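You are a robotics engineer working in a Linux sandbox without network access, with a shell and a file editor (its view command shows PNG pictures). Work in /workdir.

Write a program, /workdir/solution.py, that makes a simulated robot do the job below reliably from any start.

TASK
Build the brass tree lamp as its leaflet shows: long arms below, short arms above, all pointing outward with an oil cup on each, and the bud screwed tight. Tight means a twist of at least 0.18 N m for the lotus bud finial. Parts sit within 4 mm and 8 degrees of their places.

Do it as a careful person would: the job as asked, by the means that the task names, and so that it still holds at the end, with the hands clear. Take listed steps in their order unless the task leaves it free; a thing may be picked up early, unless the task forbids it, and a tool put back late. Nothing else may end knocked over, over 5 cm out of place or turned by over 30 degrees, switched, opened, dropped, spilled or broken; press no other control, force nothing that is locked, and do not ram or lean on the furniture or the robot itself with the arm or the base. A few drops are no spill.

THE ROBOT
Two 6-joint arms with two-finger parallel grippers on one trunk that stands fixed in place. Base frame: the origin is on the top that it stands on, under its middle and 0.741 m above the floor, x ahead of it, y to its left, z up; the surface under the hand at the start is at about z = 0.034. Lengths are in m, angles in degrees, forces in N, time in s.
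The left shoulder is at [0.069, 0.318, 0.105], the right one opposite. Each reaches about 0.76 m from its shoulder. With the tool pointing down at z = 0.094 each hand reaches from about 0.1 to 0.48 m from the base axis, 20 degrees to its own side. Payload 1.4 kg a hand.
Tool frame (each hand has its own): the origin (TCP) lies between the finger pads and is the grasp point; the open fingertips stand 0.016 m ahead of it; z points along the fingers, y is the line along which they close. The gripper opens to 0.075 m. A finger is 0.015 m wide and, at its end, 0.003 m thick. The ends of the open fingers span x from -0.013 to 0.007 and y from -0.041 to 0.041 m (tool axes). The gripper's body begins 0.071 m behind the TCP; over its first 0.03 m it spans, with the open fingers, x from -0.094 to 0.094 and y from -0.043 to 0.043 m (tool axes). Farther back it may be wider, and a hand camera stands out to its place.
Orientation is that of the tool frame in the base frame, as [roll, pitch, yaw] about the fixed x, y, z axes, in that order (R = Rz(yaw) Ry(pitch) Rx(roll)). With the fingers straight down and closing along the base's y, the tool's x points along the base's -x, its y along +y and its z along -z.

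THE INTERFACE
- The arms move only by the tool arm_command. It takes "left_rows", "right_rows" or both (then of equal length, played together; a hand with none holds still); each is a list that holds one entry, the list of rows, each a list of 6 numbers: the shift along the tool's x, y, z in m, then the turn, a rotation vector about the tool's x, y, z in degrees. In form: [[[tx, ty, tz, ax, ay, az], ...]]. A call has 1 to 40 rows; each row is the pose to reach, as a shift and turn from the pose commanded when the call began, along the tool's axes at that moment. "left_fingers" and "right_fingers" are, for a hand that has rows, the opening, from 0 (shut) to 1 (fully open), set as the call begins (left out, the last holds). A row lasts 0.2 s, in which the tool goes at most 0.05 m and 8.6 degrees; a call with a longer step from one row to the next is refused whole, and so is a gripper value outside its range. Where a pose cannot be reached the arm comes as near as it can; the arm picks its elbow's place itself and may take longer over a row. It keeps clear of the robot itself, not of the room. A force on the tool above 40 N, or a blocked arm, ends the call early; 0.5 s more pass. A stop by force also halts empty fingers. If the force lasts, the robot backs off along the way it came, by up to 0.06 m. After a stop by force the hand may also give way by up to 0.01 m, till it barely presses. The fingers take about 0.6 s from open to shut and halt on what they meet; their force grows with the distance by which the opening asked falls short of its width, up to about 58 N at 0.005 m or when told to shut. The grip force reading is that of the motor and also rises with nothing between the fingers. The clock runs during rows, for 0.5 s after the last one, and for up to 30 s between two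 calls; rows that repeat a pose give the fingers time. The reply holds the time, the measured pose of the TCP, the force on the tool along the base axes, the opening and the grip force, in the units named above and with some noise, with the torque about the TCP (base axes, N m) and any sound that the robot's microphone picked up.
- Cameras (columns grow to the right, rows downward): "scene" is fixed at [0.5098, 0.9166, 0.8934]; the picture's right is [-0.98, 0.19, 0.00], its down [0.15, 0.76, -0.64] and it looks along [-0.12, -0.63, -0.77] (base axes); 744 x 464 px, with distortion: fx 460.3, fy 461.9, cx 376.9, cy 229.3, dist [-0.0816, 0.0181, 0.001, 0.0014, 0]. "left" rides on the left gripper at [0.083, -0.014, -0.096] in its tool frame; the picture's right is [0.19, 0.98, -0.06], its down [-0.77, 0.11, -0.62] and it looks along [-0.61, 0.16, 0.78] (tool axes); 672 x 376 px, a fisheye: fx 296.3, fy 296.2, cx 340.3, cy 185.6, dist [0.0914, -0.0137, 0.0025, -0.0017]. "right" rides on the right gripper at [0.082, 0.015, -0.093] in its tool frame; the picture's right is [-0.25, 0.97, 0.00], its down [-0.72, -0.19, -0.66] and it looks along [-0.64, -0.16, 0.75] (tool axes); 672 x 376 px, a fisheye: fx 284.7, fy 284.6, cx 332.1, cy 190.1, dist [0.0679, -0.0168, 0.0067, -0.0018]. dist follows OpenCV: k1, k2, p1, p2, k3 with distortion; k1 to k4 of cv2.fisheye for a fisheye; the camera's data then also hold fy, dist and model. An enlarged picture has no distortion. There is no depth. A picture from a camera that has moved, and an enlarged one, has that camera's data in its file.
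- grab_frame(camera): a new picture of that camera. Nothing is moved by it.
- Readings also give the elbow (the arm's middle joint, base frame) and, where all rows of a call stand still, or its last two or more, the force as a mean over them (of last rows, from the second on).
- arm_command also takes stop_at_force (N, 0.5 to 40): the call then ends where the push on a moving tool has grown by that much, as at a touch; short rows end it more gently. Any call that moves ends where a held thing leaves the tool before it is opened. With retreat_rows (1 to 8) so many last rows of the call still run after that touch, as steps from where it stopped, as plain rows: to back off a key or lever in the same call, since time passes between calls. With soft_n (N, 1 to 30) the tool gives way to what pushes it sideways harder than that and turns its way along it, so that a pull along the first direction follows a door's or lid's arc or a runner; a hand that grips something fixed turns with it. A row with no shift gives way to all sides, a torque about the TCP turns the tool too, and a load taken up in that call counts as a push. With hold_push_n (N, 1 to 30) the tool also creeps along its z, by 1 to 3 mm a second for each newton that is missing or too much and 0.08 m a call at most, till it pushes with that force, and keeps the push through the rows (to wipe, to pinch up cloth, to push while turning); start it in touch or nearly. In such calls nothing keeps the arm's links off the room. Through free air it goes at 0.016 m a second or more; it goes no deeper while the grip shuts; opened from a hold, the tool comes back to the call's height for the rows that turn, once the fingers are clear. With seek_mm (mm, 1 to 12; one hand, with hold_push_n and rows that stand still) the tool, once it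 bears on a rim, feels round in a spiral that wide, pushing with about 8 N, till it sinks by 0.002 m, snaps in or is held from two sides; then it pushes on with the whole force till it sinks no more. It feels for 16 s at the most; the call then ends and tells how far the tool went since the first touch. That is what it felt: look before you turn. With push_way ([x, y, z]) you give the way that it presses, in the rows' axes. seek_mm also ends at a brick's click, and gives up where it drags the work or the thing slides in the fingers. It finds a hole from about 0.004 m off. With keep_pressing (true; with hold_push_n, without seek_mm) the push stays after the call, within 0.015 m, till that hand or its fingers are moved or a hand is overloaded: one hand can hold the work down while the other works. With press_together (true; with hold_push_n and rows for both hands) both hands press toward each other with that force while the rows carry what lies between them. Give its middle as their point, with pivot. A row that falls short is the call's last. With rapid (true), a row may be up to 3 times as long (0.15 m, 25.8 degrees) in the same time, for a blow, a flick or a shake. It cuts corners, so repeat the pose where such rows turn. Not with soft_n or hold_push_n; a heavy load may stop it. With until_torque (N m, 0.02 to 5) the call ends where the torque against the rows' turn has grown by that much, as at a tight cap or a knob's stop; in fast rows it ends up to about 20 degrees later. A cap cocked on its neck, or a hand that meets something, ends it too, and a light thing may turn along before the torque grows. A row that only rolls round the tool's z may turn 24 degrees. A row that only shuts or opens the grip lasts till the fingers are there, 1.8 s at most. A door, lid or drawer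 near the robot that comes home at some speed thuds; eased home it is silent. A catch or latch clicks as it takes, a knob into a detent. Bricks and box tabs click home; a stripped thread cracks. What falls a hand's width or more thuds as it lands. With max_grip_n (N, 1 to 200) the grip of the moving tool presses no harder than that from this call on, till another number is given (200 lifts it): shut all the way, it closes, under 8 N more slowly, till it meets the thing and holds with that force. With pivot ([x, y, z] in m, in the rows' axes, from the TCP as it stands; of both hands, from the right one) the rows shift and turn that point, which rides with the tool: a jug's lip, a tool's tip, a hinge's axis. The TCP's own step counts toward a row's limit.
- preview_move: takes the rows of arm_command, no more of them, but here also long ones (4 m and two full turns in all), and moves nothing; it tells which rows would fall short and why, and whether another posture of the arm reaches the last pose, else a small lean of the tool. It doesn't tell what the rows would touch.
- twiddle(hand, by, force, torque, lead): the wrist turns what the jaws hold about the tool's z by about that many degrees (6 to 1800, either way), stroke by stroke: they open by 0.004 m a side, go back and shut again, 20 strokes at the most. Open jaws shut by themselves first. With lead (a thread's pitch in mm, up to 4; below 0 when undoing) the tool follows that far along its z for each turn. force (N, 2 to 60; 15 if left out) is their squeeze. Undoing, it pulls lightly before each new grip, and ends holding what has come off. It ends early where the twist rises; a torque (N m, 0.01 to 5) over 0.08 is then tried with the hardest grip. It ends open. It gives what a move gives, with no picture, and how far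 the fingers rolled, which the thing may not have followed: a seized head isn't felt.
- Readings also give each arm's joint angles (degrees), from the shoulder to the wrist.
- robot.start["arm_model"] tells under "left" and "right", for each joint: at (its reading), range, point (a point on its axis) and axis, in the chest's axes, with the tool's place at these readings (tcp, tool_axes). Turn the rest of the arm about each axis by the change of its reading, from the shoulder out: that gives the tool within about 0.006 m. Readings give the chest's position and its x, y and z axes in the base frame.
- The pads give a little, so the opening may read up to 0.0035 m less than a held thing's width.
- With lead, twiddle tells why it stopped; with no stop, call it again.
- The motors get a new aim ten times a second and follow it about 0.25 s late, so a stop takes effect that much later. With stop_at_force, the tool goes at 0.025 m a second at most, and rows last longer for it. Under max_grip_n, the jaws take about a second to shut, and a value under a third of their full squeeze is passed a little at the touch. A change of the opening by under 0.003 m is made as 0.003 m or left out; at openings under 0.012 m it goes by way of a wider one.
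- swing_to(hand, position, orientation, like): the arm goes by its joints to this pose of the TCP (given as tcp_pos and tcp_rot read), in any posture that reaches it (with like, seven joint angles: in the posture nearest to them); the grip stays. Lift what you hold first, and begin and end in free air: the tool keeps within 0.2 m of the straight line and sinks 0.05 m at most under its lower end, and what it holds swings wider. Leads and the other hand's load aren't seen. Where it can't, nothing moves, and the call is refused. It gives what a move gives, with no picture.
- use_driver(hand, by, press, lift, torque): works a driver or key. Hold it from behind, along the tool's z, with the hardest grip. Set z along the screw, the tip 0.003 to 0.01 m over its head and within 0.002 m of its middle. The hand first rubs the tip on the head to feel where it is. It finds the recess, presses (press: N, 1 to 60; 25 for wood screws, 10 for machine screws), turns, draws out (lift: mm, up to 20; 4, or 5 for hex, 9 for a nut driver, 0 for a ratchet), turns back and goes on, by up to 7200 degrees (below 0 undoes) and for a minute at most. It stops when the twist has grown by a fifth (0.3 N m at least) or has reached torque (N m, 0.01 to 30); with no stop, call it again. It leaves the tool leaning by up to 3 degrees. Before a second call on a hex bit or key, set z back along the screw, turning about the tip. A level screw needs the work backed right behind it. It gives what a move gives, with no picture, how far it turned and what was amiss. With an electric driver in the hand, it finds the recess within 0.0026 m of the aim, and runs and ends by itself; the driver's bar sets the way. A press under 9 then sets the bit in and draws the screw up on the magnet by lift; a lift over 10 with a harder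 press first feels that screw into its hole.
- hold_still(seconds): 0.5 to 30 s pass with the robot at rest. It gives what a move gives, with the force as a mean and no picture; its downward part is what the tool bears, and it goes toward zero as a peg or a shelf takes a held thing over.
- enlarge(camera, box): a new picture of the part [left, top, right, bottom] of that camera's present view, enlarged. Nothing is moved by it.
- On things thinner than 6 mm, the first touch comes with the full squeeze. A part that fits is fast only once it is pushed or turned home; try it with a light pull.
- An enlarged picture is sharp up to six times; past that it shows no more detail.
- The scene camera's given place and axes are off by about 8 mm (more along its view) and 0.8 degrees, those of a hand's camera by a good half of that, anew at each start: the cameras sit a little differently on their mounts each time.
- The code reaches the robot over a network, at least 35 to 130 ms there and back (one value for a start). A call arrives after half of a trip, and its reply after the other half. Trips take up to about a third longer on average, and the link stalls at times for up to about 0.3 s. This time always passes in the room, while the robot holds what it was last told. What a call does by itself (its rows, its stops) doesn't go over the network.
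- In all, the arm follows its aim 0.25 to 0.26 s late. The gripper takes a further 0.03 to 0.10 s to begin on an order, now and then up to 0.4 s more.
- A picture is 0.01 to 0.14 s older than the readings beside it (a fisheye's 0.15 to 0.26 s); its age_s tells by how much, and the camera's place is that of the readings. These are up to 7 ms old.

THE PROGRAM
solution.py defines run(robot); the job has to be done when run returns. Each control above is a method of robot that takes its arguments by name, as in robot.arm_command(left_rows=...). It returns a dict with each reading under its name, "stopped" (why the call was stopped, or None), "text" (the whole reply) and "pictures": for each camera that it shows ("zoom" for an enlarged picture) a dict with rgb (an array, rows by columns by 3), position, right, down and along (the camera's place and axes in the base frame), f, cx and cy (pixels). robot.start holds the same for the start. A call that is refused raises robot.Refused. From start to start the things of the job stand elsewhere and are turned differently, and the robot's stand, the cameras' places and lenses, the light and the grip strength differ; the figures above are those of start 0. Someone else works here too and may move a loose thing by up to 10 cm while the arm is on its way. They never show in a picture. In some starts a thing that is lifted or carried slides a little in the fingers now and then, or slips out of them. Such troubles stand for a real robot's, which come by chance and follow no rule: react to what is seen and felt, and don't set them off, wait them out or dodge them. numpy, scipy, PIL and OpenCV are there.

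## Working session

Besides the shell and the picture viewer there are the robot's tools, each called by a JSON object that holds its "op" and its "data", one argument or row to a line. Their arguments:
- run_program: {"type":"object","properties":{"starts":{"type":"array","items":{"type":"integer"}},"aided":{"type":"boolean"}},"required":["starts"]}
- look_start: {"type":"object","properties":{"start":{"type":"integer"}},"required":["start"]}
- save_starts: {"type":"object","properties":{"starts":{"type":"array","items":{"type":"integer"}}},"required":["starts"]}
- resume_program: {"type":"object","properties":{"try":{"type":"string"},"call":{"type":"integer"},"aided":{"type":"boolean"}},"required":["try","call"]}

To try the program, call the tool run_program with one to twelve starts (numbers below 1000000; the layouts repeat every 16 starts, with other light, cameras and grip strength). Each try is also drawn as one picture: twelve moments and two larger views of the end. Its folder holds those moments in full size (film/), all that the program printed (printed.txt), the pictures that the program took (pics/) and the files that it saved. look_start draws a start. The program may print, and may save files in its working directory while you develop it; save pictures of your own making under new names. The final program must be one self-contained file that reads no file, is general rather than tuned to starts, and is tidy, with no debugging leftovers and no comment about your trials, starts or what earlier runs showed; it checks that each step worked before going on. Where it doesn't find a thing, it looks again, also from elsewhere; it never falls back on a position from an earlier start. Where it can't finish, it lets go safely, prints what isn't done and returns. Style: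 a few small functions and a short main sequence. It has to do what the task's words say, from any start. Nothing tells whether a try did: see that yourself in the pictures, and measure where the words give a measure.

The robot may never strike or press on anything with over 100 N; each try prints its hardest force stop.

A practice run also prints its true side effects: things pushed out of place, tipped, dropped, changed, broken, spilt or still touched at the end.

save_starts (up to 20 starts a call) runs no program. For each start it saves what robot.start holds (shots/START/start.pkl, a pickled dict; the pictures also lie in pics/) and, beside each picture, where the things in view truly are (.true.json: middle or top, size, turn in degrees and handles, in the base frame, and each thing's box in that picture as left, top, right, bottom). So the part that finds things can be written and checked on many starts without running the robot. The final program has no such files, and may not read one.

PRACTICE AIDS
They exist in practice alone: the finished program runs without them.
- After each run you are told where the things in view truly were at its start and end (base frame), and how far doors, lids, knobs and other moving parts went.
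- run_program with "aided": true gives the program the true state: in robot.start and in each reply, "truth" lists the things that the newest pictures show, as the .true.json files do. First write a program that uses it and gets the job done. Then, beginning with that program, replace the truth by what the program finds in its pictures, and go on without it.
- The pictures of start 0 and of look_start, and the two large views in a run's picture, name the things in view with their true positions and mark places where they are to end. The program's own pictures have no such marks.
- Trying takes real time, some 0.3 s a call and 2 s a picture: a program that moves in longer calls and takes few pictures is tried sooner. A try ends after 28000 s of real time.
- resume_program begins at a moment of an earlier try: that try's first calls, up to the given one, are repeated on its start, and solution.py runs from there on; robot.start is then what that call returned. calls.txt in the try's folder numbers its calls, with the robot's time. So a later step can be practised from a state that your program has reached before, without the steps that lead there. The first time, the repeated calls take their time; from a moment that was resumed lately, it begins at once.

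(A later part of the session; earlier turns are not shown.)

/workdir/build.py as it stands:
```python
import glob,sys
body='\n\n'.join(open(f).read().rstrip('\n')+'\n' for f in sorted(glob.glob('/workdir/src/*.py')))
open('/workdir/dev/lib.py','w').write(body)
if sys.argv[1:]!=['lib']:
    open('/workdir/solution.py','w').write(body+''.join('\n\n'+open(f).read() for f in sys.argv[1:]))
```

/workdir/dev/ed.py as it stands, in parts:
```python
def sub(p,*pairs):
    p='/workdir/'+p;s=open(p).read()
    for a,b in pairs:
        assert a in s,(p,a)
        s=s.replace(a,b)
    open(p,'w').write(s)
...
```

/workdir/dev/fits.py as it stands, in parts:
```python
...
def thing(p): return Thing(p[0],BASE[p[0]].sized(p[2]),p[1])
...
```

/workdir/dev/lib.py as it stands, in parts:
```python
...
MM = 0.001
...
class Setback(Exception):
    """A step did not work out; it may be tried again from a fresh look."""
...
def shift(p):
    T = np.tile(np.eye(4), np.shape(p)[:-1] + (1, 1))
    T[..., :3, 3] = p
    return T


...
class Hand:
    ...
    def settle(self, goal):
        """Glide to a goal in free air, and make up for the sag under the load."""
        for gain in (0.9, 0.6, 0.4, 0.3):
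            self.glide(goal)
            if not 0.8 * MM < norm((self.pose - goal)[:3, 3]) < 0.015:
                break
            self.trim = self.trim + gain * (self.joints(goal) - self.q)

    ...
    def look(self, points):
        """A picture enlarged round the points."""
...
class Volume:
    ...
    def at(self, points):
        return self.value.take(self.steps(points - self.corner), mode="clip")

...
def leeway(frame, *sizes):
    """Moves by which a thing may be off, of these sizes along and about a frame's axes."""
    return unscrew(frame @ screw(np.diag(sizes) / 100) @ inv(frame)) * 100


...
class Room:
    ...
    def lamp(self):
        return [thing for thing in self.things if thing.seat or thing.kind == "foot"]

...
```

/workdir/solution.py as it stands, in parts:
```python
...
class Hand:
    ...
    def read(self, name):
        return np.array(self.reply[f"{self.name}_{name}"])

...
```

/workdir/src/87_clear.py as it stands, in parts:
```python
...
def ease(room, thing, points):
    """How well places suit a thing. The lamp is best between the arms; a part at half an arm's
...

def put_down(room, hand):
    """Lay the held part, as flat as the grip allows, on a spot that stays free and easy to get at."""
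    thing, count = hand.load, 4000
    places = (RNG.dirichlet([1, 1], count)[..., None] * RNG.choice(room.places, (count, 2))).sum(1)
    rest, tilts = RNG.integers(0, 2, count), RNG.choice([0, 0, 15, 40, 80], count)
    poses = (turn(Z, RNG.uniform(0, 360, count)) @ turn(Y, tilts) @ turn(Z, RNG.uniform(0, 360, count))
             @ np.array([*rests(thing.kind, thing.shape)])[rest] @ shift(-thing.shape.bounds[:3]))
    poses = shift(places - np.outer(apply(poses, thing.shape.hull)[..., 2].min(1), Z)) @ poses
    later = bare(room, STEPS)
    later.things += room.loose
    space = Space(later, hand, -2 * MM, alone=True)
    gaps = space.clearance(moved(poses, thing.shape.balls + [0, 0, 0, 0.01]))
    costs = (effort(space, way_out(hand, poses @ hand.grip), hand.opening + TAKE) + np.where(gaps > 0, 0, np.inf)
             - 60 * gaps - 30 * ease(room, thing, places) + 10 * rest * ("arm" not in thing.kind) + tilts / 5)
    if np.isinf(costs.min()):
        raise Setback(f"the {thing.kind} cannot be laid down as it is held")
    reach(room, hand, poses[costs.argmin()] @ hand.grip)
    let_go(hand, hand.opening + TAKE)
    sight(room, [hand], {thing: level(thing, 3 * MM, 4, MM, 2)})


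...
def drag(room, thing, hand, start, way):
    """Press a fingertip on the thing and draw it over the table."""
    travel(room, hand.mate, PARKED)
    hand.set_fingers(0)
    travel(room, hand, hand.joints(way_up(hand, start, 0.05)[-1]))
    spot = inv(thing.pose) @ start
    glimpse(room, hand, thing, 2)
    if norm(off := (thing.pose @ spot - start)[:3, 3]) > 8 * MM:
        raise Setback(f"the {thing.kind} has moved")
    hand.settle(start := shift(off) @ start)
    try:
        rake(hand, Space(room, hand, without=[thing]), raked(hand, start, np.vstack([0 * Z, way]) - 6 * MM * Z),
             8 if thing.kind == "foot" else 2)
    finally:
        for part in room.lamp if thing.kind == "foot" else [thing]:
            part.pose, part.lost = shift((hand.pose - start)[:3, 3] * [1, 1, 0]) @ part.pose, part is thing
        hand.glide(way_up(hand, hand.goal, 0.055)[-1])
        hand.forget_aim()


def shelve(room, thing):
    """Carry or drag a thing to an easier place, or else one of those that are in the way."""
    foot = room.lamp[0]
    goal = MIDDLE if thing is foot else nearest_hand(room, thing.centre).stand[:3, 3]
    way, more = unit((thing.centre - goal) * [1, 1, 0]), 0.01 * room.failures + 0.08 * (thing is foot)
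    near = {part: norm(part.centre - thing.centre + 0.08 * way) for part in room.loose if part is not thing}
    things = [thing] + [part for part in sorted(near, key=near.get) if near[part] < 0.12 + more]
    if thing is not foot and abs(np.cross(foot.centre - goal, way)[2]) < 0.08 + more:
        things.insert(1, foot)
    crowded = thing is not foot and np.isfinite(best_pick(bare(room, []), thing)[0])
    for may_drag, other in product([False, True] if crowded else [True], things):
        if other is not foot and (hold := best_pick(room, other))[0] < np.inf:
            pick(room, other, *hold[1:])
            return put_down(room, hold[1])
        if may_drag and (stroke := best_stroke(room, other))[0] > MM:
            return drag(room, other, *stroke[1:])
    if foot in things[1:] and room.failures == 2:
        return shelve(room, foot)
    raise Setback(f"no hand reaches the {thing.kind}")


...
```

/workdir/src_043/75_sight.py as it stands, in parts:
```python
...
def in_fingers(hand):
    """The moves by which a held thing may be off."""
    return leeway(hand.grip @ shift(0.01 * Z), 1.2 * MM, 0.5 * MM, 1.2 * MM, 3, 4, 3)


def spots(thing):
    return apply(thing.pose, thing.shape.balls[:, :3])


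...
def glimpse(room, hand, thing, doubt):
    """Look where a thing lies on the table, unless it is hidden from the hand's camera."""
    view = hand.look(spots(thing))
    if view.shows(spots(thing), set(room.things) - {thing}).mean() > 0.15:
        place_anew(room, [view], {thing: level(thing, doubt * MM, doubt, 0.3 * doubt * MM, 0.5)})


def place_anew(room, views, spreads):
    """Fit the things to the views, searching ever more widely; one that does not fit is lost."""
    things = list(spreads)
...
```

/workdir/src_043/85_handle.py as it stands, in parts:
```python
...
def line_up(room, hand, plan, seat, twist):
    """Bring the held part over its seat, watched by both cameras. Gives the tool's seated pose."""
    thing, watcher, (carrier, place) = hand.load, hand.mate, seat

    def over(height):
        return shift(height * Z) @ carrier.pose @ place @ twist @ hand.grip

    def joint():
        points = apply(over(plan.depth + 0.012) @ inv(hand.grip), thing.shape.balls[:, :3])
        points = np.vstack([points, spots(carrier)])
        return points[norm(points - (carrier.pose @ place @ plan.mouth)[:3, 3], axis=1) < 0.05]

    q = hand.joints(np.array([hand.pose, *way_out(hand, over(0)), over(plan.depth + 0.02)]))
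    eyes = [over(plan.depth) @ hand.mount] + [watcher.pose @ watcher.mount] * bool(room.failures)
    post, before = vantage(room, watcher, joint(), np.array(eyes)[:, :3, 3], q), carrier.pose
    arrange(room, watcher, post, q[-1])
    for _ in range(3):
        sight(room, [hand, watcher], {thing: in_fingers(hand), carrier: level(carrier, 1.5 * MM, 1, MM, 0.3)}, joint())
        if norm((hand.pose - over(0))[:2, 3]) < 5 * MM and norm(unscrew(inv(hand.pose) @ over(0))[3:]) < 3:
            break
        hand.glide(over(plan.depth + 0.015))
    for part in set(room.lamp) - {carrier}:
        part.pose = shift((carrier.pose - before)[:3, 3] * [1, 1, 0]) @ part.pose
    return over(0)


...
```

```bash
cd /workdir/dev && python3 - <<'E'
from ed import *
sub('src/75_sight.py',('''    view = hand.look(spots(thing))
    if view.shows''','''    view, before = hand.look(spots(thing)), thing.centre
    if view.shows'''),('''0.3 * doubt * MM, 0.5)})
''','''0.3 * doubt * MM, 0.5)})
    if norm(thing.centre - before) > 8 * MM:
        thing.handy = False
        raise Setback(f"the {thing.kind} has moved")
'''))
sub('src/87_clear.py',('''    if norm(off := (thing.pose @ spot - start)[:3, 3]) > 8 * MM:
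        raise Setback(f"the {thing.kind} has moved")
    hand.settle(start := shift(off) @ start)
''','''    hand.settle(start := shift((thing.pose @ spot - start)[:3, 3]) @ start)
'''),
('''def put_down(room, hand):
    """Lay the held part, as flat as the grip allows, on a spot that stays free and easy to get at."""''','''def put_down(room, hand, away_from=-Z):
    """Lay the held part, as flat as the grip allows, on a spot that stays free and easy to get at."""'''),
('''             - 60 * gaps - 30 * ease(room, thing, places) + 10 * rest * ("arm" not in thing.kind) + tilts / 5)''',
'''             - 60 * gaps - 30 * ease(room, thing, places) - 40 * norm(places - away_from, axis=1).clip(0, 0.2)
             + 10 * rest * ("arm" not in thing.kind) + tilts * (0.5 - 10 * gaps))'''),
('''    near = {part: norm(part.centre - thing.centre + 0.08 * way) for part in room.loose if part is not thing}''',
'''    before = thing.centre - 0.08 * way
    near = {part: norm(part.centre - before) for part in room.loose if part is not thing}'''),
('return put_down(room, hold[1])','return put_down(room, hold[1], before)'),
('''    raise Setback(f"no hand reaches the {thing.kind}")''','''    thing.lost = room.failures % 2 == 1
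    raise Setback(f"no hand reaches the {thing.kind}")'''))
sub('src/85_handle.py',('''        if norm((hand.pose - over(0))[:2, 3]) < 5 * MM and''','''        if norm((carrier.pose - before)[:3, 3]) > 8 * MM and not room.failures:
            carrier.pose, room.lamp[0].lost = before, True
            raise Setback("the lamp has moved")
        if norm((hand.pose - over(0))[:2, 3]) < 5 * MM and'''))
E
cd /workdir; awk '/WORK 2 /,/WORK 4 /' runs/043_start62/log.txt | grep -E "fit|SETB|WORK" | tail -22 | cut -c1-150;  awk '/WORK 5 /,/WORK 8 /' runs/043_start62/log.txt | grep -E "fit|SETB|WORK|insert" | tail -26| cut -c1-150; awk '/WORK 19 /,/WORK 21 /' runs/043_start62/log.txt | grep -E "fit|SETB|WORK|insert|slide" | tail -32| cut -c1-150
```

```text
 545   fit17 large cross q0.84 [ 0.7 -0.1 -0.1] [ 0.1 -1.2 -0.2] foot q0.11 [11.1 13.9 -6.5] [ 0.2 -0.2  2. ]
 545 SETBACK the foot is not where it should be
 545 WORK 3 t 297.6 cpu 101 MB 540
 619   fit18 cup q0.90 [ 0.3 -0.9  0.2] [-0.1 -0.  -0.2]
 620   fit19 long arm q0.55 [ 1.7 -0.4  0. ] [ 0.  -0.  -0.1]
 621   fit20 long arm q0.54 [ 1.8 -0.5  0.1] [-0.  -0.1 -0.1]
 621   fit21 long arm q0.54 [ 1.9 -0.5  0.3] [-0.  -0.2 -0.1]
 622   fit22 long arm q0.54 [ 1.9 -0.5  0.4] [-0.  -0.3 -0.1]
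 623   fit23 long arm q0.54 [ 2.  -0.5  0.3] [ 0.  -0.4 -0.1]
 624   fit24 long arm q0.54 [ 2.  -0.5  0.4] [ 0.  -0.5 -0.1]
 624   fit25 bud q0.68 [ 0.9 -1.   0.1] [-0.   0.  -0.1]
 625   fit26 bud q0.68 [ 0.9 -1.   0.3] [-0.2  0.  -0.1]
 626   fit27 bud q0.69 [ 0.9 -1.   0.7] [-0.3  0.  -0.1]
 626   fit28 bud q0.70 [ 0.9 -0.9  1. ] [-0.5  0.  -0.1]
 627   fit29 bud q0.69 [ 0.9 -0.9  1.5] [-0.7  0.1 -0.1]
 627   fit30 bud q0.69 [ 0.9 -0.9  1.5] [-0.7  0.1 -0.1]
 628   fit31 foot q0.83 [-85.6  20.4  -0.1] [-0. -0. -0.]
 629   fit32 foot q0.83 [-0. -0.  0.] [-0.  -0.  -0.7]
 652   fit33 large cross q0.86 [ 2.2  0.7 -2.6] [ 0.5 -2.8  0.1] foot q0.86 [0.4 0.1 1.2] [-0.  -0.1  0.1]
 703   fit34 large cross q0.80 [-0.1 -0.2 -0. ] [-0.  -0.2 -0.3]
 711   fit35 large cross q0.88 [-0.3  0.6 -0.4] [-0.1  0.   0.1]
 711 WORK 4 t 394.6 cpu 114 MB 540
1010   fit52 long arm q0.17 [-1.8 -1.1  3.5] [-1.3  1.5 -1. ] large cross q0.70 [ 0.4  0.7 -0.6] [-0.1  0.7  0.3]
1010   fit53 long arm q0.22 [ 2.  -4.6  5. ] [ 2.9 -6.1 -2.2] large cross q0.69 [ 0.3  0.7 -0.4] [-0.1  0.8  0.2]
1011   fit54 long arm q0.22 [ 4.6 -5.4  0.8] [-1.7 -5.8 -3.8] large cross q0.68 [ 0.1  0.7 -0.1] [-0.1  0.7  0.3]
1011   fit55 long arm q0.17 [-2.3 -7.   7.4] [-4.6 -2.5 -2.1] large cross q0.70 [ 0.4  0.7 -0.6] [-0.   0.7  0.2]
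1012   fit56 long arm q0.16 [ 0.4 -7.   4.9] [-5.7 -4.3 -5. ] large cross q0.68 [ 0.2  0.7 -0.2] [-0.1  0.7  0.3]
1012 SETBACK the long arm is not where it should be
1022     glide insert [ 0.5 -0.7 -0.4] [-0.3  0.1  0. ] z152.2 F [ 0.3  0.5 -0.5] T [ 0.03 -0.02  0.  ]
1022 WORK 6 t 631.7 cpu 156 MB 540
1029 insert left long arm
1047   fit57 long arm q0.13 [ 0.4  0.2 -0.6] [ 1.5 -2.   1.9] large cross q0.83 [-0.1 -0.4  0.2] [-0.1  0.2  0.1]
1047   fit58 long arm q0.15 [ 1.6  0.  -0.1] [  0.7 -10.1   3.2] large cross q0.84 [-0.1 -0.4  0.1] [-0.1  0.3  0.1]
1048   fit59 long arm q0.20 [ 4.9 -2.4  1.2] [10.2 -9.9  5.4] large cross q0.83 [-0.2 -0.4  0.1] [-0.1  0.3  0.1]
1048   fit60 long arm q0.21 [17.3 -6.9 -8.8] [ -9.4 -32.3 -11. ] large cross q0.84 [-0.1 -0.4  0.1] [-0.1  0.3  0.1]
1049   fit61 long arm q0.24 [15.4 -5.3 -4.9] [ -3.6 -33.7 -18.6] large cross q0.84 [-0.2 -0.4  0.1] [-0.   0.3  0.1]
1050   fit62 long arm q0.18 [10.1 -3.7 -4.1] [  1.9 -14.9  -9. ] large cross q0.83 [-0.1 -0.4  0.1] [-0.   0.3  0.1]
1050 SETBACK the long arm is not where it should be
1050 WORK 7 t 645.5 cpu 167 MB 540
1057 insert left long arm
1089   fit63 long arm q0.15 [-3.3  2.6  5. ] [13.6  2.8  5.7] large cross q0.83 [-0.2 -0.4  0.3] [0.  0.1 0.1]
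1089   fit64 long arm q0.20 [-6.9  2.8  9.2] [20.3  3.5 11. ] large cross q0.84 [-0.1 -0.4  0.3] [0.  0.1 0.1]
1090   fit65 long arm q0.66 [-11.    0.8  18.7] [30.8  8.  17.9] large cross q0.84 [-0.1 -0.4  0.2] [0.  0.1 0.1]
1090   fit66 long arm q0.79 [-10.8   0.2  19.2] [30.9  8.4 17.7] large cross q0.83 [-0.2 -0.4  0.3] [0.  0.1 0.1]
1100   fit67 long arm q0.75 [-0.1  0.  -0.1] [-0.2 -0.1 -0.1] large cross q0.82 [-0.1  0.3  0.2] [-0.2 -0.1  0.1]
1120   fit68 long arm q0.78 [ 0.5 -0.1  0.1] [ 0.3 -0.1 -0.3] large cross q0.83 [ 0.  -0.1  0. ] [ 0.3  0.  -0.5]
1127   fit69 long arm q0.87 [-0.2  0.9 -0.4] [3.  1.  0.3] large cross q0.80 [-0.3  1.2  0.3] [1.6 0.5 0.2]
1127 WORK 8 t 692.7 cpu 184 MB 540
3136     glide slide_on [-0.4 -0.2  5.5] [ 0.8 -0.3  0.1] z154.2 F [0.  1.  0.2] T [-0.02  0.04 -0.02]
3142     glide slide_on [-0.5  0.3  2.8] [ 0.6 -0.2 -0. ] z151.4 F [ 0.1  0.  -2.3] T [-0.01  0.    0.  ]
3149     glide slide_on [-0.1  0.6  1.1] [0.3 0.  0.3] z155.6 F [ 0.6  1.9 -2.5] T [0.02 0.   0.01]
3154     glide slide_on [-0.7  0.9  2.6] [ 0.4 -0.1  0.2] z151.3 F [ 0.1  0.6 -1.6] T [ 0.01  0.01 -0.03]
3159     glide slide_on [-0.6 -0.6 -0.7] [-0.1  0.1 -0.1] z153.6 F [ 0.5  0.1 -1.5] T [-0.04  0.03  0.  ]
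3163     glide slide_on [-1.1  0.3  1.3] [ 0.1 -0.   0. ] z149.9 F [-0.6 -1.4 -1. ] T [-0.03  0.    0.02]
3164     glide slide_on [-0.7  0.3  3.2] [0. 0. 0.] z144.7 F [ 1.2  0.9 -0.6] T [-0.01  0.02 -0.02]
3168   fit142 spacer q0.69 [-0.9  1.7  2.7] [-0.2  0.4 -0.2]
3168   fit143 spacer q0.70 [-1.3  2.   3.5] [-0.3  0.2 -0.2]
3169   fit144 spacer q0.70 [-1.4  2.   3.8] [-0.4  0.1 -0.3]
3169   fit145 spacer q0.71 [-1.4  2.   4. ] [-0.4  0.1 -0.6]
3169 SETBACK the spacer is not on its seat
3178     glide insert [-1.  0.  0.] [-0.  -0.1 -0.1] z263.0 F [ 0.6  1.4 -0.9] T [-0.03  0.   -0.01]
3178 WORK 20 t 1821.9 cpu 1030 MB 625
3187 insert right spacer
3205   fit146 spacer q0.83 [ 1.2 -1.6 -2.8] [ 0.2 -0.4 -0.8] foot q0.83 [ 0.5 -0.4 -0.3] [-0.1 -0.  -0.2]
3231     glide slide_on [0.3 0.4 0.9] [ 0.1  0.  -0. ] z199.2 F [-0.5 -1.1 -2.3] T [-0.01  0.02  0.01]
3233     glide slide_on [0.7 0.  2.6] [ 0.2 -0.  -0. ] z193.8 F [-0.4  0.  -1.2] T [0.   0.01 0.  ]
3237     glide slide_on [-0.   0.1 -0.5] [0.  0.  0.2] z190.7 F [-1.1 -1.2 -1.8] T [0.   0.02 0.  ]
3238     glide slide_on [0.2 0.3 2.9] [ 0.2 -0.   0.2] z187.0 F [ 0.7  0.5 -2.3] T [0.   0.02 0.03]
3243     glide slide_on [-0.5  1.1  1.5] [ 0.3 -0.1  0.2] z185.6 F [-1.4 -2.2 -1.8] T [-0.03  0.03  0.05]
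3245     glide slide_on [0.3 0.6 1.7] [0.1 0.  0.1] z178.7 F [ 0.1  0.4 -0.4] T [-0.04  0.03  0.  ]
3246     glide slide_on [0.3 0.4 2.1] [0.1 0.  0.1] z172.0 F [-0.2  0.3 -0.6] T [-0.07  0.01  0.01]
3248     glide slide_on [ 0.8 -0.2  2.2] [ 0.1  0.  -0. ] z164.9 F [-0.7 -0.4 -1.4] T [-0.03  0.    0.02]
3249     glide slide_on [0.1 0.1 2.8] [0.1 0.  0.1] z158.4 F [ 0.6  0.1 -0.6] T [-0.05 -0.02  0.01]
3254     glide slide_on [0.7 0.3 0.2] [0.  0.1 0.1] z155.8 F [-1.4 -0.8 -2. ] T [ 0.03 -0.01 -0.04]
3256     glide slide_on [-0.5  0.2  2.8] [ 0.2 -0.   0.1] z151.3 F [-0.2 -1.4 -1.4] T [-0.02  0.05  0.  ]
3260     glide slide_on [-0.2  0.3  0.1] [ 0.2 -0.1  0.1] z148.6 F [ 0.5 -0.7 -1.5] T [-0.04  0.01 -0.01]
3262     glide slide_on [-0.5 -0.2  2.1] [ 0.3 -0.2  0.1] z143.5 F [ 2.   4.3 -0.7] T [-0.04  0.02  0.02]
3267   fit147 spacer q0.72 [-2.6  0.9  1.5] [-0.7  0.7 -0.1]
3274   fit148 spacer q0.86 [-0.6 -0.  -1. ] [ 0.1 -0.3  0.4]
3274 WORK 21 t 1875.8 cpu 1041 MB 625
```

```bash
cd /workdir; awk '/WORK 5 /,/WORK 6 /' runs/043_start62/log.txt | awk '/insert left/,0' | head -24 | cut -c1-160; cd dev; python3 fits.py 043_start62 50 51
```

```text
 929 insert left long arm
 948   fit49 long arm q0.80 [0.7 0.6 0.5] [ 2.8 -4.9  0.9] large cross q0.87 [ 0.2 -0.7 -0.4] [ 0.  -0.3 -0. ]
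 952     glide line_up [ 0.3 -1.  -1.2] [-0.1  0.1 -0.1] z146.6 F [-0.3  0.1  0.5] T [ 0.03  0.01 -0.03]
 954   fit50 long arm q0.80 [ 0.1  0.2 -0.1] [ 0.2 -0.3  0.1] large cross q0.82 [-0.1 -0.3 -0.3] [ 0.1 -0.1 -0.1]
 958     glide settle [-1.  -1.6 -1.4] [-0.1  0.1 -0.3] z134.2 F [-1.   0.3  0.1] T [ 0.01  0.01 -0.01]
 960     glide settle [-0.   0.4 -0.7] [-0.   0.1  0.1] z134.8 F [-0.5  0.2 -0.4] T [0.   0.02 0.  ]
 963     glide settle [ 0.5 -0.4  0.6] [-0.1 -0.1  0. ] z136.2 F [ 0.4  0.5 -0.2] T [ 0.02  0.04 -0.04]
 965     glide settle [-0.3  0.1 -0.1] [ 0.   0.  -0.1] z135.5 F [ 0.2 -0.2 -0.6] T [ 0.03  0.02 -0.04]
 969     glide slide_on [0.1 2.3 2.2] [ 1.1 -0.2 -0.1] z130.7 F [ 0.4 -2.2  2.7] T [0.07 0.02 0.03]
 971     glide slide_on [3.  1.9 4.9] [ 1.  -1.2 -0.3] z127.0 F [ 0.9 -3.6  5.9] T [0.05 0.06 0.03]
 977     glide slide_on [3.5 1.  3.4] [ 1.2 -1.  -0.4] z125.5 F [ 0.  -1.2  2.1] T [0.1  0.03 0.01]
 980     glide slide_on [ 0.   0.8 -0.6] [-0.1 -0.   0.3] z127.8 F [-0.7  0.5 -0.6] T [ 0.01 -0.02  0.03]
 984     glide slide_on [2.1 1.6 2.4] [ 1.  -0.3 -0.1] z124.4 F [ 0.8 -1.9  3. ] T [0.08 0.08 0.03]
 986     glide slide_on [4.1 0.4 4.7] [ 1.  -1.3 -0.2] z120.3 F [ 0.9 -1.5  4.2] T [0.09 0.05 0.  ]
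 991     glide slide_on [4.7 0.3 3.2] [ 0.6 -1.7 -0.5] z118.7 F [ 0.7 -2.3  2.4] T [ 0.08  0.03 -0.03]
 995     glide slide_on [ 1.2 -1.1 -0.3] [-0.4 -0.5  0.1] z121.4 F [ 0.5 -0.6 -0.5] T [-0.03  0.02  0.  ]
 999     glide slide_on [ 3.4 -1.1  2. ] [ 0.2 -0.6 -0.1] z117.6 F [ 0.8 -0.4  0.4] T [ 0.01  0.   -0.01]
1001     glide slide_on [ 5.6 -1.6  4.1] [ 0.3 -1.5 -0.2] z113.2 F [ 0.5 -3.3  4.2] T [0.1  0.05 0.  ]
1005     glide slide_on [ 6.3 -2.   2.4] [ 0.  -1.7 -0.5] z111.5 F [ 1.8 -2.7  3.4] T [ 0.09  0.07 -0.01]
1009   fit51 long arm q0.15 [ 2.6 -0.2 -1.3] [-1.9 -1.1 -3.4] large cross q0.69 [ 0.2  0.7 -0.2] [-0.   0.7  0.3]
1010   fit52 long arm q0.17 [-1.8 -1.1  3.5] [-1.3  1.5 -1. ] large cross q0.70 [ 0.4  0.7 -0.6] [-0.1  0.7  0.3]
1010   fit53 long arm q0.22 [ 2.  -4.6  5. ] [ 2.9 -6.1 -2.2] large cross q0.69 [ 0.3  0.7 -0.4] [-0.1  0.8  0.2]
1011   fit54 long arm q0.22 [ 4.6 -5.4  0.8] [-1.7 -5.8 -3.8] large cross q0.68 [ 0.1  0.7 -0.1] [-0.1  0.7  0.3]
1011   fit55 long arm q0.17 [-2.3 -7.   7.4] [-4.6 -2.5 -2.1] large cross q0.70 [ 0.4  0.7 -0.6] [-0.   0.7  0.2]
```

View /workdir/view/m.png

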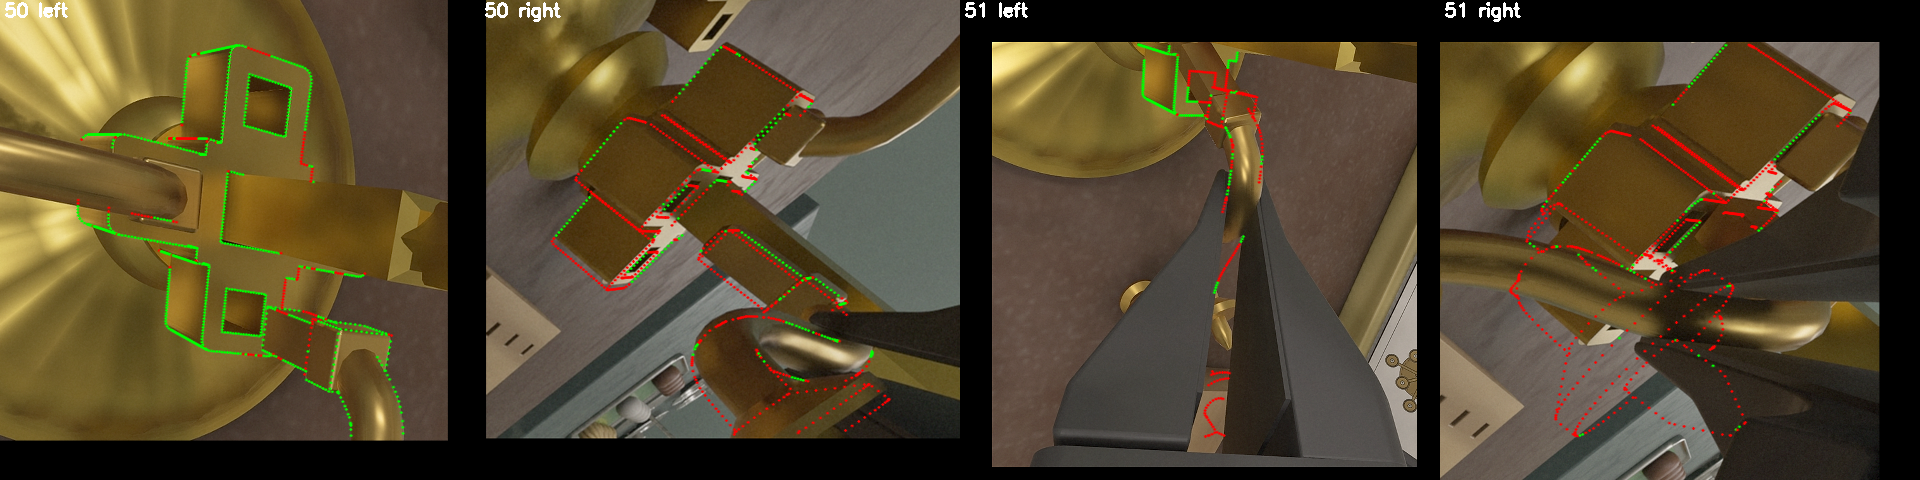

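```bash
cd /workdir/dev && python3 - <<'E'
from ed import *
sub('src/75_sight.py',('''    """The moves by which a held thing may be off."""
    return leeway(hand.grip @ shift(0.01 * Z), 1.2 * MM, 0.5 * MM, 1.2 * MM, 3, 4, 3)''','''    """The moves by which a held thing may be off. One that was lost from sight may have swung far."""
    swing = (7, 9, 7) if hand.load.lost else (3, 4, 3)
    return leeway(hand.grip @ shift(0.01 * Z), 1.2 * MM, 0.5 * MM, 1.2 * MM, *swing)'''))
E
cd .. && python3 build.py dev/prelude.py dev/trace.py dev/main_c.py && cd dev && A=6 B=24 timeout 570 ./all.sh dry.py 2>&1 | cut -c1-1200 | tail -20
```

```text
The lamp is built, and the bud bore 0.40 N m.
== 6 cpu 468 calls 592 rows 4597 {'pick': 21, 'hand_over': 10, 'insert': 20, 'put_down': 1, 'drag': 5} {}
The lamp is built, and the bud bore 0.40 N m.
== 24 cpu 351 calls 584 rows 4561 {'pick': 22, 'hand_over': 11, 'insert': 20, 'put_down': 2, 'drag': 5} {}
```

```bash
cd /workdir && cp -r src src_049 && python3 build.py dev/prelude.py dev/trace.py && python3 -c "import ast;ast.parse(open('solution.py').read())" && rm -rf runs/03[0-8]_*/pics runs/03[0-8]_*/fit*.pkl; df -h /workdir | tail -1
```

```text
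/dev/vda        252G   25G   57G  31% /
```

{"op": "run_program", "data": {
  "starts": [72,102,65,71,64]
}}

```text
start 72: the program ran to its end; ended at 2815 s after 1403 calls; force stops 0; side effects: none; picture: runs/049_start72/film.png
truly, at the start (base frame, m): lamp foot middle [0.378, 0.232, 0.084], turned -116.0 degrees; large cross middle [0.48, 0.348, 0.002], turned 120.0 degrees; long lamp arm middle [0.817, 0.341, -0.001], turned -128.0 degrees; oil cup middle [0.187, 0.162, 0.007], turned 45.0 degrees; long lamp arm middle [0.643, 0.351, 0.026], turned -36.0 degrees; oil cup middle [0.42, 0.635, 0.007], turned 148.0 degrees; long lamp arm middle [0.45, 0.436, -0.001], turned -8.0 degrees; oil cup middle [0.595, 0.558, 0.007], turned 4.0 degrees; long lamp arm middle [0.605, 0.202, -0.001], turned 158.0 degrees; oil cup middle [0.661, 0.53, 0.007], turned 120.0 degrees; small cross middle [0.52, 0.156, 0.002], turned 75.0 degrees; short lamp arm middle [0.168, -0.163, -0.001], turned 144.0 degrees; oil cup middle [0.461, 0.104, 0.007], turned 81.0 degrees; short lamp arm middle [0.354, -0.148, -0.001], turned -89.0 degrees; oil cup middle [0.226, 0.243, 0.007], turned -168.0 degrees; short lamp arm middle [0.176, -0.042, -0.001], turned 125.0 degrees
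truly, at the end (base frame, m): lamp foot middle [0.379, 0.237, 0.084], turned -117.0 degrees; large cross middle [0.379, 0.237, 0.069], turned 61.0 degrees; long lamp arm middle [0.32, 0.269, 0.088], turned 151.0 degrees; oil cup middle [0.308, 0.22, 0.206], turned 5.0 degrees; long lamp arm middle [0.438, 0.205, 0.088], turned -29.0 degrees; oil cup middle [0.475, 0.184, 0.122], turned 113.0 degrees; long lamp arm middle [0.411, 0.295, 0.088], turned 61.0 degrees; oil cup middle [0.432, 0.333, 0.122], turned -64.0 degrees; long lamp arm middle [0.347, 0.178, 0.088], turned -119.0 degrees; oil cup middle [0.45, 0.254, 0.205], turned 78.0 degrees; small cross middle [0.379, 0.237, 0.152], turned 104.0 degrees; short lamp arm middle [0.368, 0.283, 0.171], turned 104.0 degrees; oil cup middle [0.283, 0.289, 0.122], turned 65.0 degrees; short lamp arm middle [0.425, 0.248, 0.171], turned 14.0 degrees; oil cup middle [0.326, 0.141, 0.122], turned -155.0 degrees; short lamp arm middle [0.333, 0.226, 0.172], turned -166.0 degrees
Setback: the long arm is not where it should be
The lamp is built, and the bud bore 0.36 N m.

start 102: the program ran to its end; ended at 3090 s after 1606 calls; force stops 0; side effects: none; picture: runs/049_start102/film.png
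truly, at the start (base frame, m): lamp foot middle [0.257, 0.356, 0.085], turned 64.0 degrees; large cross middle [0.472, 0.185, 0.004], turned -3.0 degrees; long lamp arm middle [0.514, 0.472, 0.001], turned -81.0 degrees; oil cup middle [0.56, 0.334, 0.009], turned 103.0 degrees; long lamp arm middle [0.824, 0.425, 0.001], turned -100.0 degrees; oil cup middle [0.41, 0.221, 0.009], turned -64.0 degrees; long lamp arm middle [0.581, 0.249, 0.024], turned -23.0 degrees; oil cup middle [0.575, 0.565, 0.009], turned 162.0 degrees; long lamp arm middle [0.547, 0.065, 0.001], turned -58.0 degrees; oil cup middle [0.743, 0.464, 0.009], turned -140.0 degrees; small cross middle [0.368, 0.455, 0.004], turned -130.0 degrees; short lamp arm middle [0.212, 0.19, 0.001], turned 174.0 degrees; oil cup middle [0.395, 0.068, 0.009], turned -39.0 degrees; short lamp arm middle [0.412, -0.107, 0.001], turned 113.0 degrees; oil cup middle [0.151, 0.241, 0.009], turned -114.0 degrees; short lamp arm middle [0.169, -0.025, 0.001], turned -130.0 degrees
truly, at the end (base frame, m): lamp foot middle [0.315, 0.187, 0.085], turned 71.0 degrees; large cross middle [0.315, 0.186, 0.07], turned -22.0 degrees; long lamp arm middle [0.253, 0.211, 0.09], turned 158.0 degrees; oil cup middle [0.417, 0.145, 0.123], turned 80.0 degrees; long lamp arm middle [0.339, 0.248, 0.09], turned 68.0 degrees; oil cup middle [0.283, 0.253, 0.207], turned -26.0 degrees; long lamp arm middle [0.29, 0.124, 0.09], turned -112.0 degrees; oil cup middle [0.355, 0.288, 0.123], turned 107.0 degrees; long lamp arm middle [0.377, 0.162, 0.09], turned -22.0 degrees; oil cup middle [0.345, 0.12, 0.207], turned 175.0 degrees; small cross middle [0.315, 0.186, 0.153], turned 115.0 degrees; short lamp arm middle [0.272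, 0.166, 0.173], turned -155.0 degrees; oil cup middle [0.248, 0.156, 0.207], turned -86.0 degrees; short lamp arm middle [0.335, 0.143, 0.173], turned -65.0 degrees; oil cup middle [0.381, 0.217, 0.207], turned -12.0 degrees; short lamp arm middle [0.358, 0.206, 0.173], turned 25.0 degrees
Setback: the large cross slipped from the fingers
Setback: the left arm was stopped: out of reach
Setback: the cup is not where it should be
Setback: the left arm was stopped: out of reach
Setback: the left arm was stopped: out of reach
Setback: the cup slipped from the fingers
The lamp is built, and the bud bore 0.42 N m.

start 65: the program ran to its end; ended at 3213 s after 1589 calls; force stops 0; side effects: none; picture: runs/049_start65/film.png
truly, at the start (base frame, m): lamp foot middle [0.275, 0.335, 0.087], turned 165.0 degrees; large cross middle [0.419, -0.138, 0.003], turned 129.0 degrees; long lamp arm middle [0.748, 0.281, 0.024], turned 141.0 degrees; oil cup middle [0.349, 0.08, 0.008], turned -71.0 degrees; long lamp arm middle [0.575, 0.242, 0.0], turned -51.0 degrees; oil cup middle [0.496, 0.142, 0.008], turned -143.0 degrees; long lamp arm middle [0.616, 0.109, 0.0], turned 138.0 degrees; oil cup middle [0.576, 0.51, 0.008], turned -122.0 degrees; long lamp arm middle [0.456, 0.044, 0.0], turned 150.0 degrees; oil cup middle [0.66, 0.505, 0.008], turned 101.0 degrees; small cross middle [0.218, 0.129, 0.003], turned -152.0 degrees; short lamp arm middle [0.359, 0.143, 0.0], turned 0.0 degrees; oil cup middle [0.406, 0.471, 0.008], turned -159.0 degrees; short lamp arm middle [0.228, -0.003, 0.0], turned 79.0 degrees; oil cup middle [0.097, -0.051, 0.008], turned 2.0 degrees; short lamp arm middle [0.301, -0.211, 0.0], turned 119.0 degrees
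truly, at the end (base frame, m): lamp foot middle [0.394, 0.202, 0.087], turned 161.0 degrees; large cross middle [0.394, 0.202, 0.072], turned -112.0 degrees; long lamp arm middle [0.421, 0.266, 0.092], turned 68.0 degrees; oil cup middle [0.351, 0.097, 0.126], turned -125.0 degrees; long lamp arm middle [0.458, 0.176, 0.092], turned -22.0 degrees; oil cup middle [0.464, 0.231, 0.213], turned -166.0 degrees; long lamp arm middle [0.368, 0.138, 0.092], turned -112.0 degrees; oil cup middle [0.437, 0.307, 0.126], turned 177.0 degrees; long lamp arm middle [0.33, 0.228, 0.092], turned 158.0 degrees; oil cup middle [0.422, 0.132, 0.213], turned 53.0 degrees; small cross middle [0.394, 0.202, 0.157], turned 22.0 degrees; short lamp arm middle [0.349, 0.184, 0.178], turned -158.0 degrees; oil cup middle [0.499, 0.16, 0.126], turned 171.0 degrees; short lamp arm middle [0.376, 0.248, 0.178], turned 112.0 degrees; oil cup middle [0.325, 0.173, 0.213], turned -72.0 degrees; short lamp arm middle [0.439, 0.221, 0.178], turned 22.0 degrees
Setback: the cup has moved
Setback: the cup does not slide on
Setback: the cup does not slide on
The lamp is built, and the bud bore 0.37 N m.

start 71: the program ran to its end; ended at 2740 s after 1420 calls; force stops 0; side effects: none; picture: runs/049_start71/film.png
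truly, at the start (base frame, m): lamp foot middle [0.4, 0.206, 0.079], turned -50.0 degrees; large cross middle [0.455, 0.542, 0.002], turned 82.0 degrees; long lamp arm middle [0.742, 0.258, -0.001], turned 120.0 degrees; oil cup middle [0.375, 0.391, 0.006], turned -96.0 degrees; long lamp arm middle [0.678, 0.515, -0.001], turned -136.0 degrees; oil cup middle [0.064, -0.091, 0.006], turned -119.0 degrees; long lamp arm middle [0.346, 0.574, -0.001], turned 143.0 degrees; oil cup middle [0.605, 0.147, 0.006], turned -61.0 degrees; long lamp arm middle [0.558, 0.255, -0.001], turned 163.0 degrees; oil cup middle [0.325, 0.352, 0.006], turned 19.0 degrees; small cross middle [0.488, 0.385, 0.002], turned 104.0 degrees; short lamp arm middle [0.462, -0.035, -0.001], turned 56.0 degrees; oil cup middle [0.222, 0.354, 0.006], turned 118.0 degrees; short lamp arm middle [0.195, -0.123, -0.001], turned -43.0 degrees; oil cup middle [0.222, 0.092, 0.006], turned 108.0 degrees; short lamp arm middle [0.353, -0.203, -0.001], turned 131.0 degrees
truly, at the end (base frame, m): lamp foot middle [0.401, 0.212, 0.079], turned -51.0 degrees; large cross middle [0.401, 0.212, 0.065], turned 38.0 degrees; long lamp arm middle [0.452, 0.251, 0.084], turned 38.0 degrees; oil cup middle [0.337, 0.295, 0.115], turned -47.0 degrees; long lamp arm middle [0.363, 0.262, 0.084], turned 128.0 degrees; oil cup middle [0.333, 0.222, 0.195], turned 167.0 degrees; long lamp arm middle [0.351, 0.173, 0.084], turned -142.0 degrees; oil cup middle [0.485, 0.275, 0.115], turned -85.0 degrees; long lamp arm middle [0.44, 0.162, 0.084], turned -52.0 degrees; oil cup middle [0.412, 0.281, 0.195], turned 62.0 degrees; small cross middle [0.401, 0.212, 0.144], turned 82.0 degrees; short lamp arm middle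 [0.408, 0.257, 0.163], turned 82.0 degrees; oil cup middle [0.471, 0.203, 0.195], turned 17.0 degrees; short lamp arm middle [0.357, 0.218, 0.163], turned 172.0 degrees; oil cup middle [0.392, 0.143, 0.195], turned 111.0 degrees; short lamp arm middle [0.395, 0.167, 0.163], turned -98.0 degrees
Setback: the short arm slipped from the fingers
Setback: no grip brings the short arm to its place
Setback: the right arm was stopped: out of reach
The lamp is built, and the bud bore 0.35 N m.

start 64: the program ran to its end; ended at 3483 s after 1765 calls; force stops 0; side effects: none; picture: runs/049_start64/film.png
truly, at the start (base frame, m): lamp foot middle [0.319, 0.349, 0.085], turned 19.0 degrees; large cross middle [0.415, 0.595, 0.009], turned 20.0 degrees; long lamp arm middle [0.628, 0.572, 0.006], turned 69.0 degrees; oil cup middle [0.475, 0.224, 0.014], turned -151.0 degrees; long lamp arm middle [0.616, 0.156, 0.006], turned 148.0 degrees; oil cup middle [0.417, 0.186, 0.014], turned -111.0 degrees; long lamp arm middle [0.745, 0.245, 0.006], turned -116.0 degrees; oil cup middle [0.373, 0.519, 0.014], turned -30.0 degrees; long lamp arm middle [0.513, 0.407, 0.006], turned -26.0 degrees; oil cup middle [0.437, 0.307, 0.014], turned 30.0 degrees; small cross middle [0.526, -0.016, 0.009], turned 84.0 degrees; short lamp arm middle [0.536, 0.101, 0.006], turned -119.0 degrees; oil cup middle [0.358, 0.135, 0.014], turned 150.0 degrees; short lamp arm middle [0.417, 0.088, 0.006], turned -34.0 degrees; oil cup middle [0.207, 0.055, 0.014], turned -95.0 degrees; short lamp arm middle [0.218, -0.166, 0.006], turned 58.0 degrees
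truly, at the end (base frame, m): lamp foot middle [0.358, 0.289, 0.085], turned 8.0 degrees; large cross middle [0.359, 0.289, 0.071], turned 8.0 degrees; long lamp arm middle [0.297, 0.28, 0.089], turned -172.0 degrees; oil cup middle [0.398, 0.344, 0.198], turned 17.0 degrees; long lamp arm middle [0.367, 0.227, 0.089], turned -82.0 degrees; oil cup middle [0.414, 0.249, 0.198], turned 9.0 degrees; long lamp arm middle [0.35, 0.35, 0.089], turned 98.0 degrees; oil cup middle [0.403, 0.573, 0.014], turned -19.0 degrees; long lamp arm middle [0.42, 0.297, 0.089], turned 8.0 degrees; oil cup middle [0.303, 0.328, 0.198], turned -42.0 degrees; small cross middle [0.359, 0.289, 0.148], turned 55.0 degrees; short lamp arm middle [0.333, 0.253, 0.166], turned -125.0 degrees; oil cup middle [0.257, 0.275, 0.12], turned 168.0 degrees; short lamp arm middle [0.384, 0.324, 0.166], turned 55.0 degrees; oil cup middle [0.345, 0.39, 0.12], turned 12.0 degrees; short lamp arm middle [0.323, 0.314, 0.166], turned 145.0 degrees
Setback: the short arm slipped from the fingers
Setback: the right arm finds no free way
Setback: the cup does not slide on
Setback: the cup does not slide on
Setback: no hand reaches the foot
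Setback: no hand reaches the foot
Setback: no hand reaches the foot
Setback: no hand reaches the foot
Setback: no hand reaches the foot
Setback: no hand reaches the foot
Setback: no hand reaches the foot
Setback: no hand reaches the foot
Setback: no hand reaches the foot
Setback: no hand reaches the foot
Setback: no hand reaches the foot
Setback: no hand reaches the foot
Setback: no hand reaches the foot
Not done: 1 x cup not fitted, the bud's twist is 0.34 N m.
```

```bash
cd /workdir; ls runs | tail -8; cat dev/story.sh; dev/story.sh 049_start64 | cut -c1-220 | head -150
```

```text
046_start56
047_start56
048_start40
049_start102
049_start64
049_start65
049_start71
049_start72
#!/bin/bash
# compact story of a traced run
for d in "$@"; do echo "== $d"; grep -v -e '  glide' -e '  fingers' -e '  fit' -e '  TEXT' -e '  rake' -e '  tip' $( [ -d /workdir/runs/$d ] && echo /workdir/runs/$d || echo $d )/log.txt | awk '{$1="";print}' | sed 's/ WORK \([0-9]*\).*/|\1/; s/long arm/LA/; s/short arm/SA/; s/large cross/LX/; s/small cross/SX/; s/ left/ L/; s/ right/ R/; s/hand_over.*/ho/; s/SETBACK the /!!/; s/SETBACK /!!/; s/insert \(.\).*/ins\1/; s/pick \(.\) /\1:/' | cut -c1-60 | tr '\n' ',' | sed 's/, /,/g;s/,|/ |/g'; echo; done
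== 049_start64
|1,first_look,shelve foot,drag foot L |2,review_lamp,look_about,shelve LA,drag LA L |3,look_about,pick LX L,insL |4,pick LA L,insL |5,pick LA L,ho,insR |6,pick LA L,ho,insR |7,pick LA L,ho,ho,insL |8,pick cup L,insL |9,p
```

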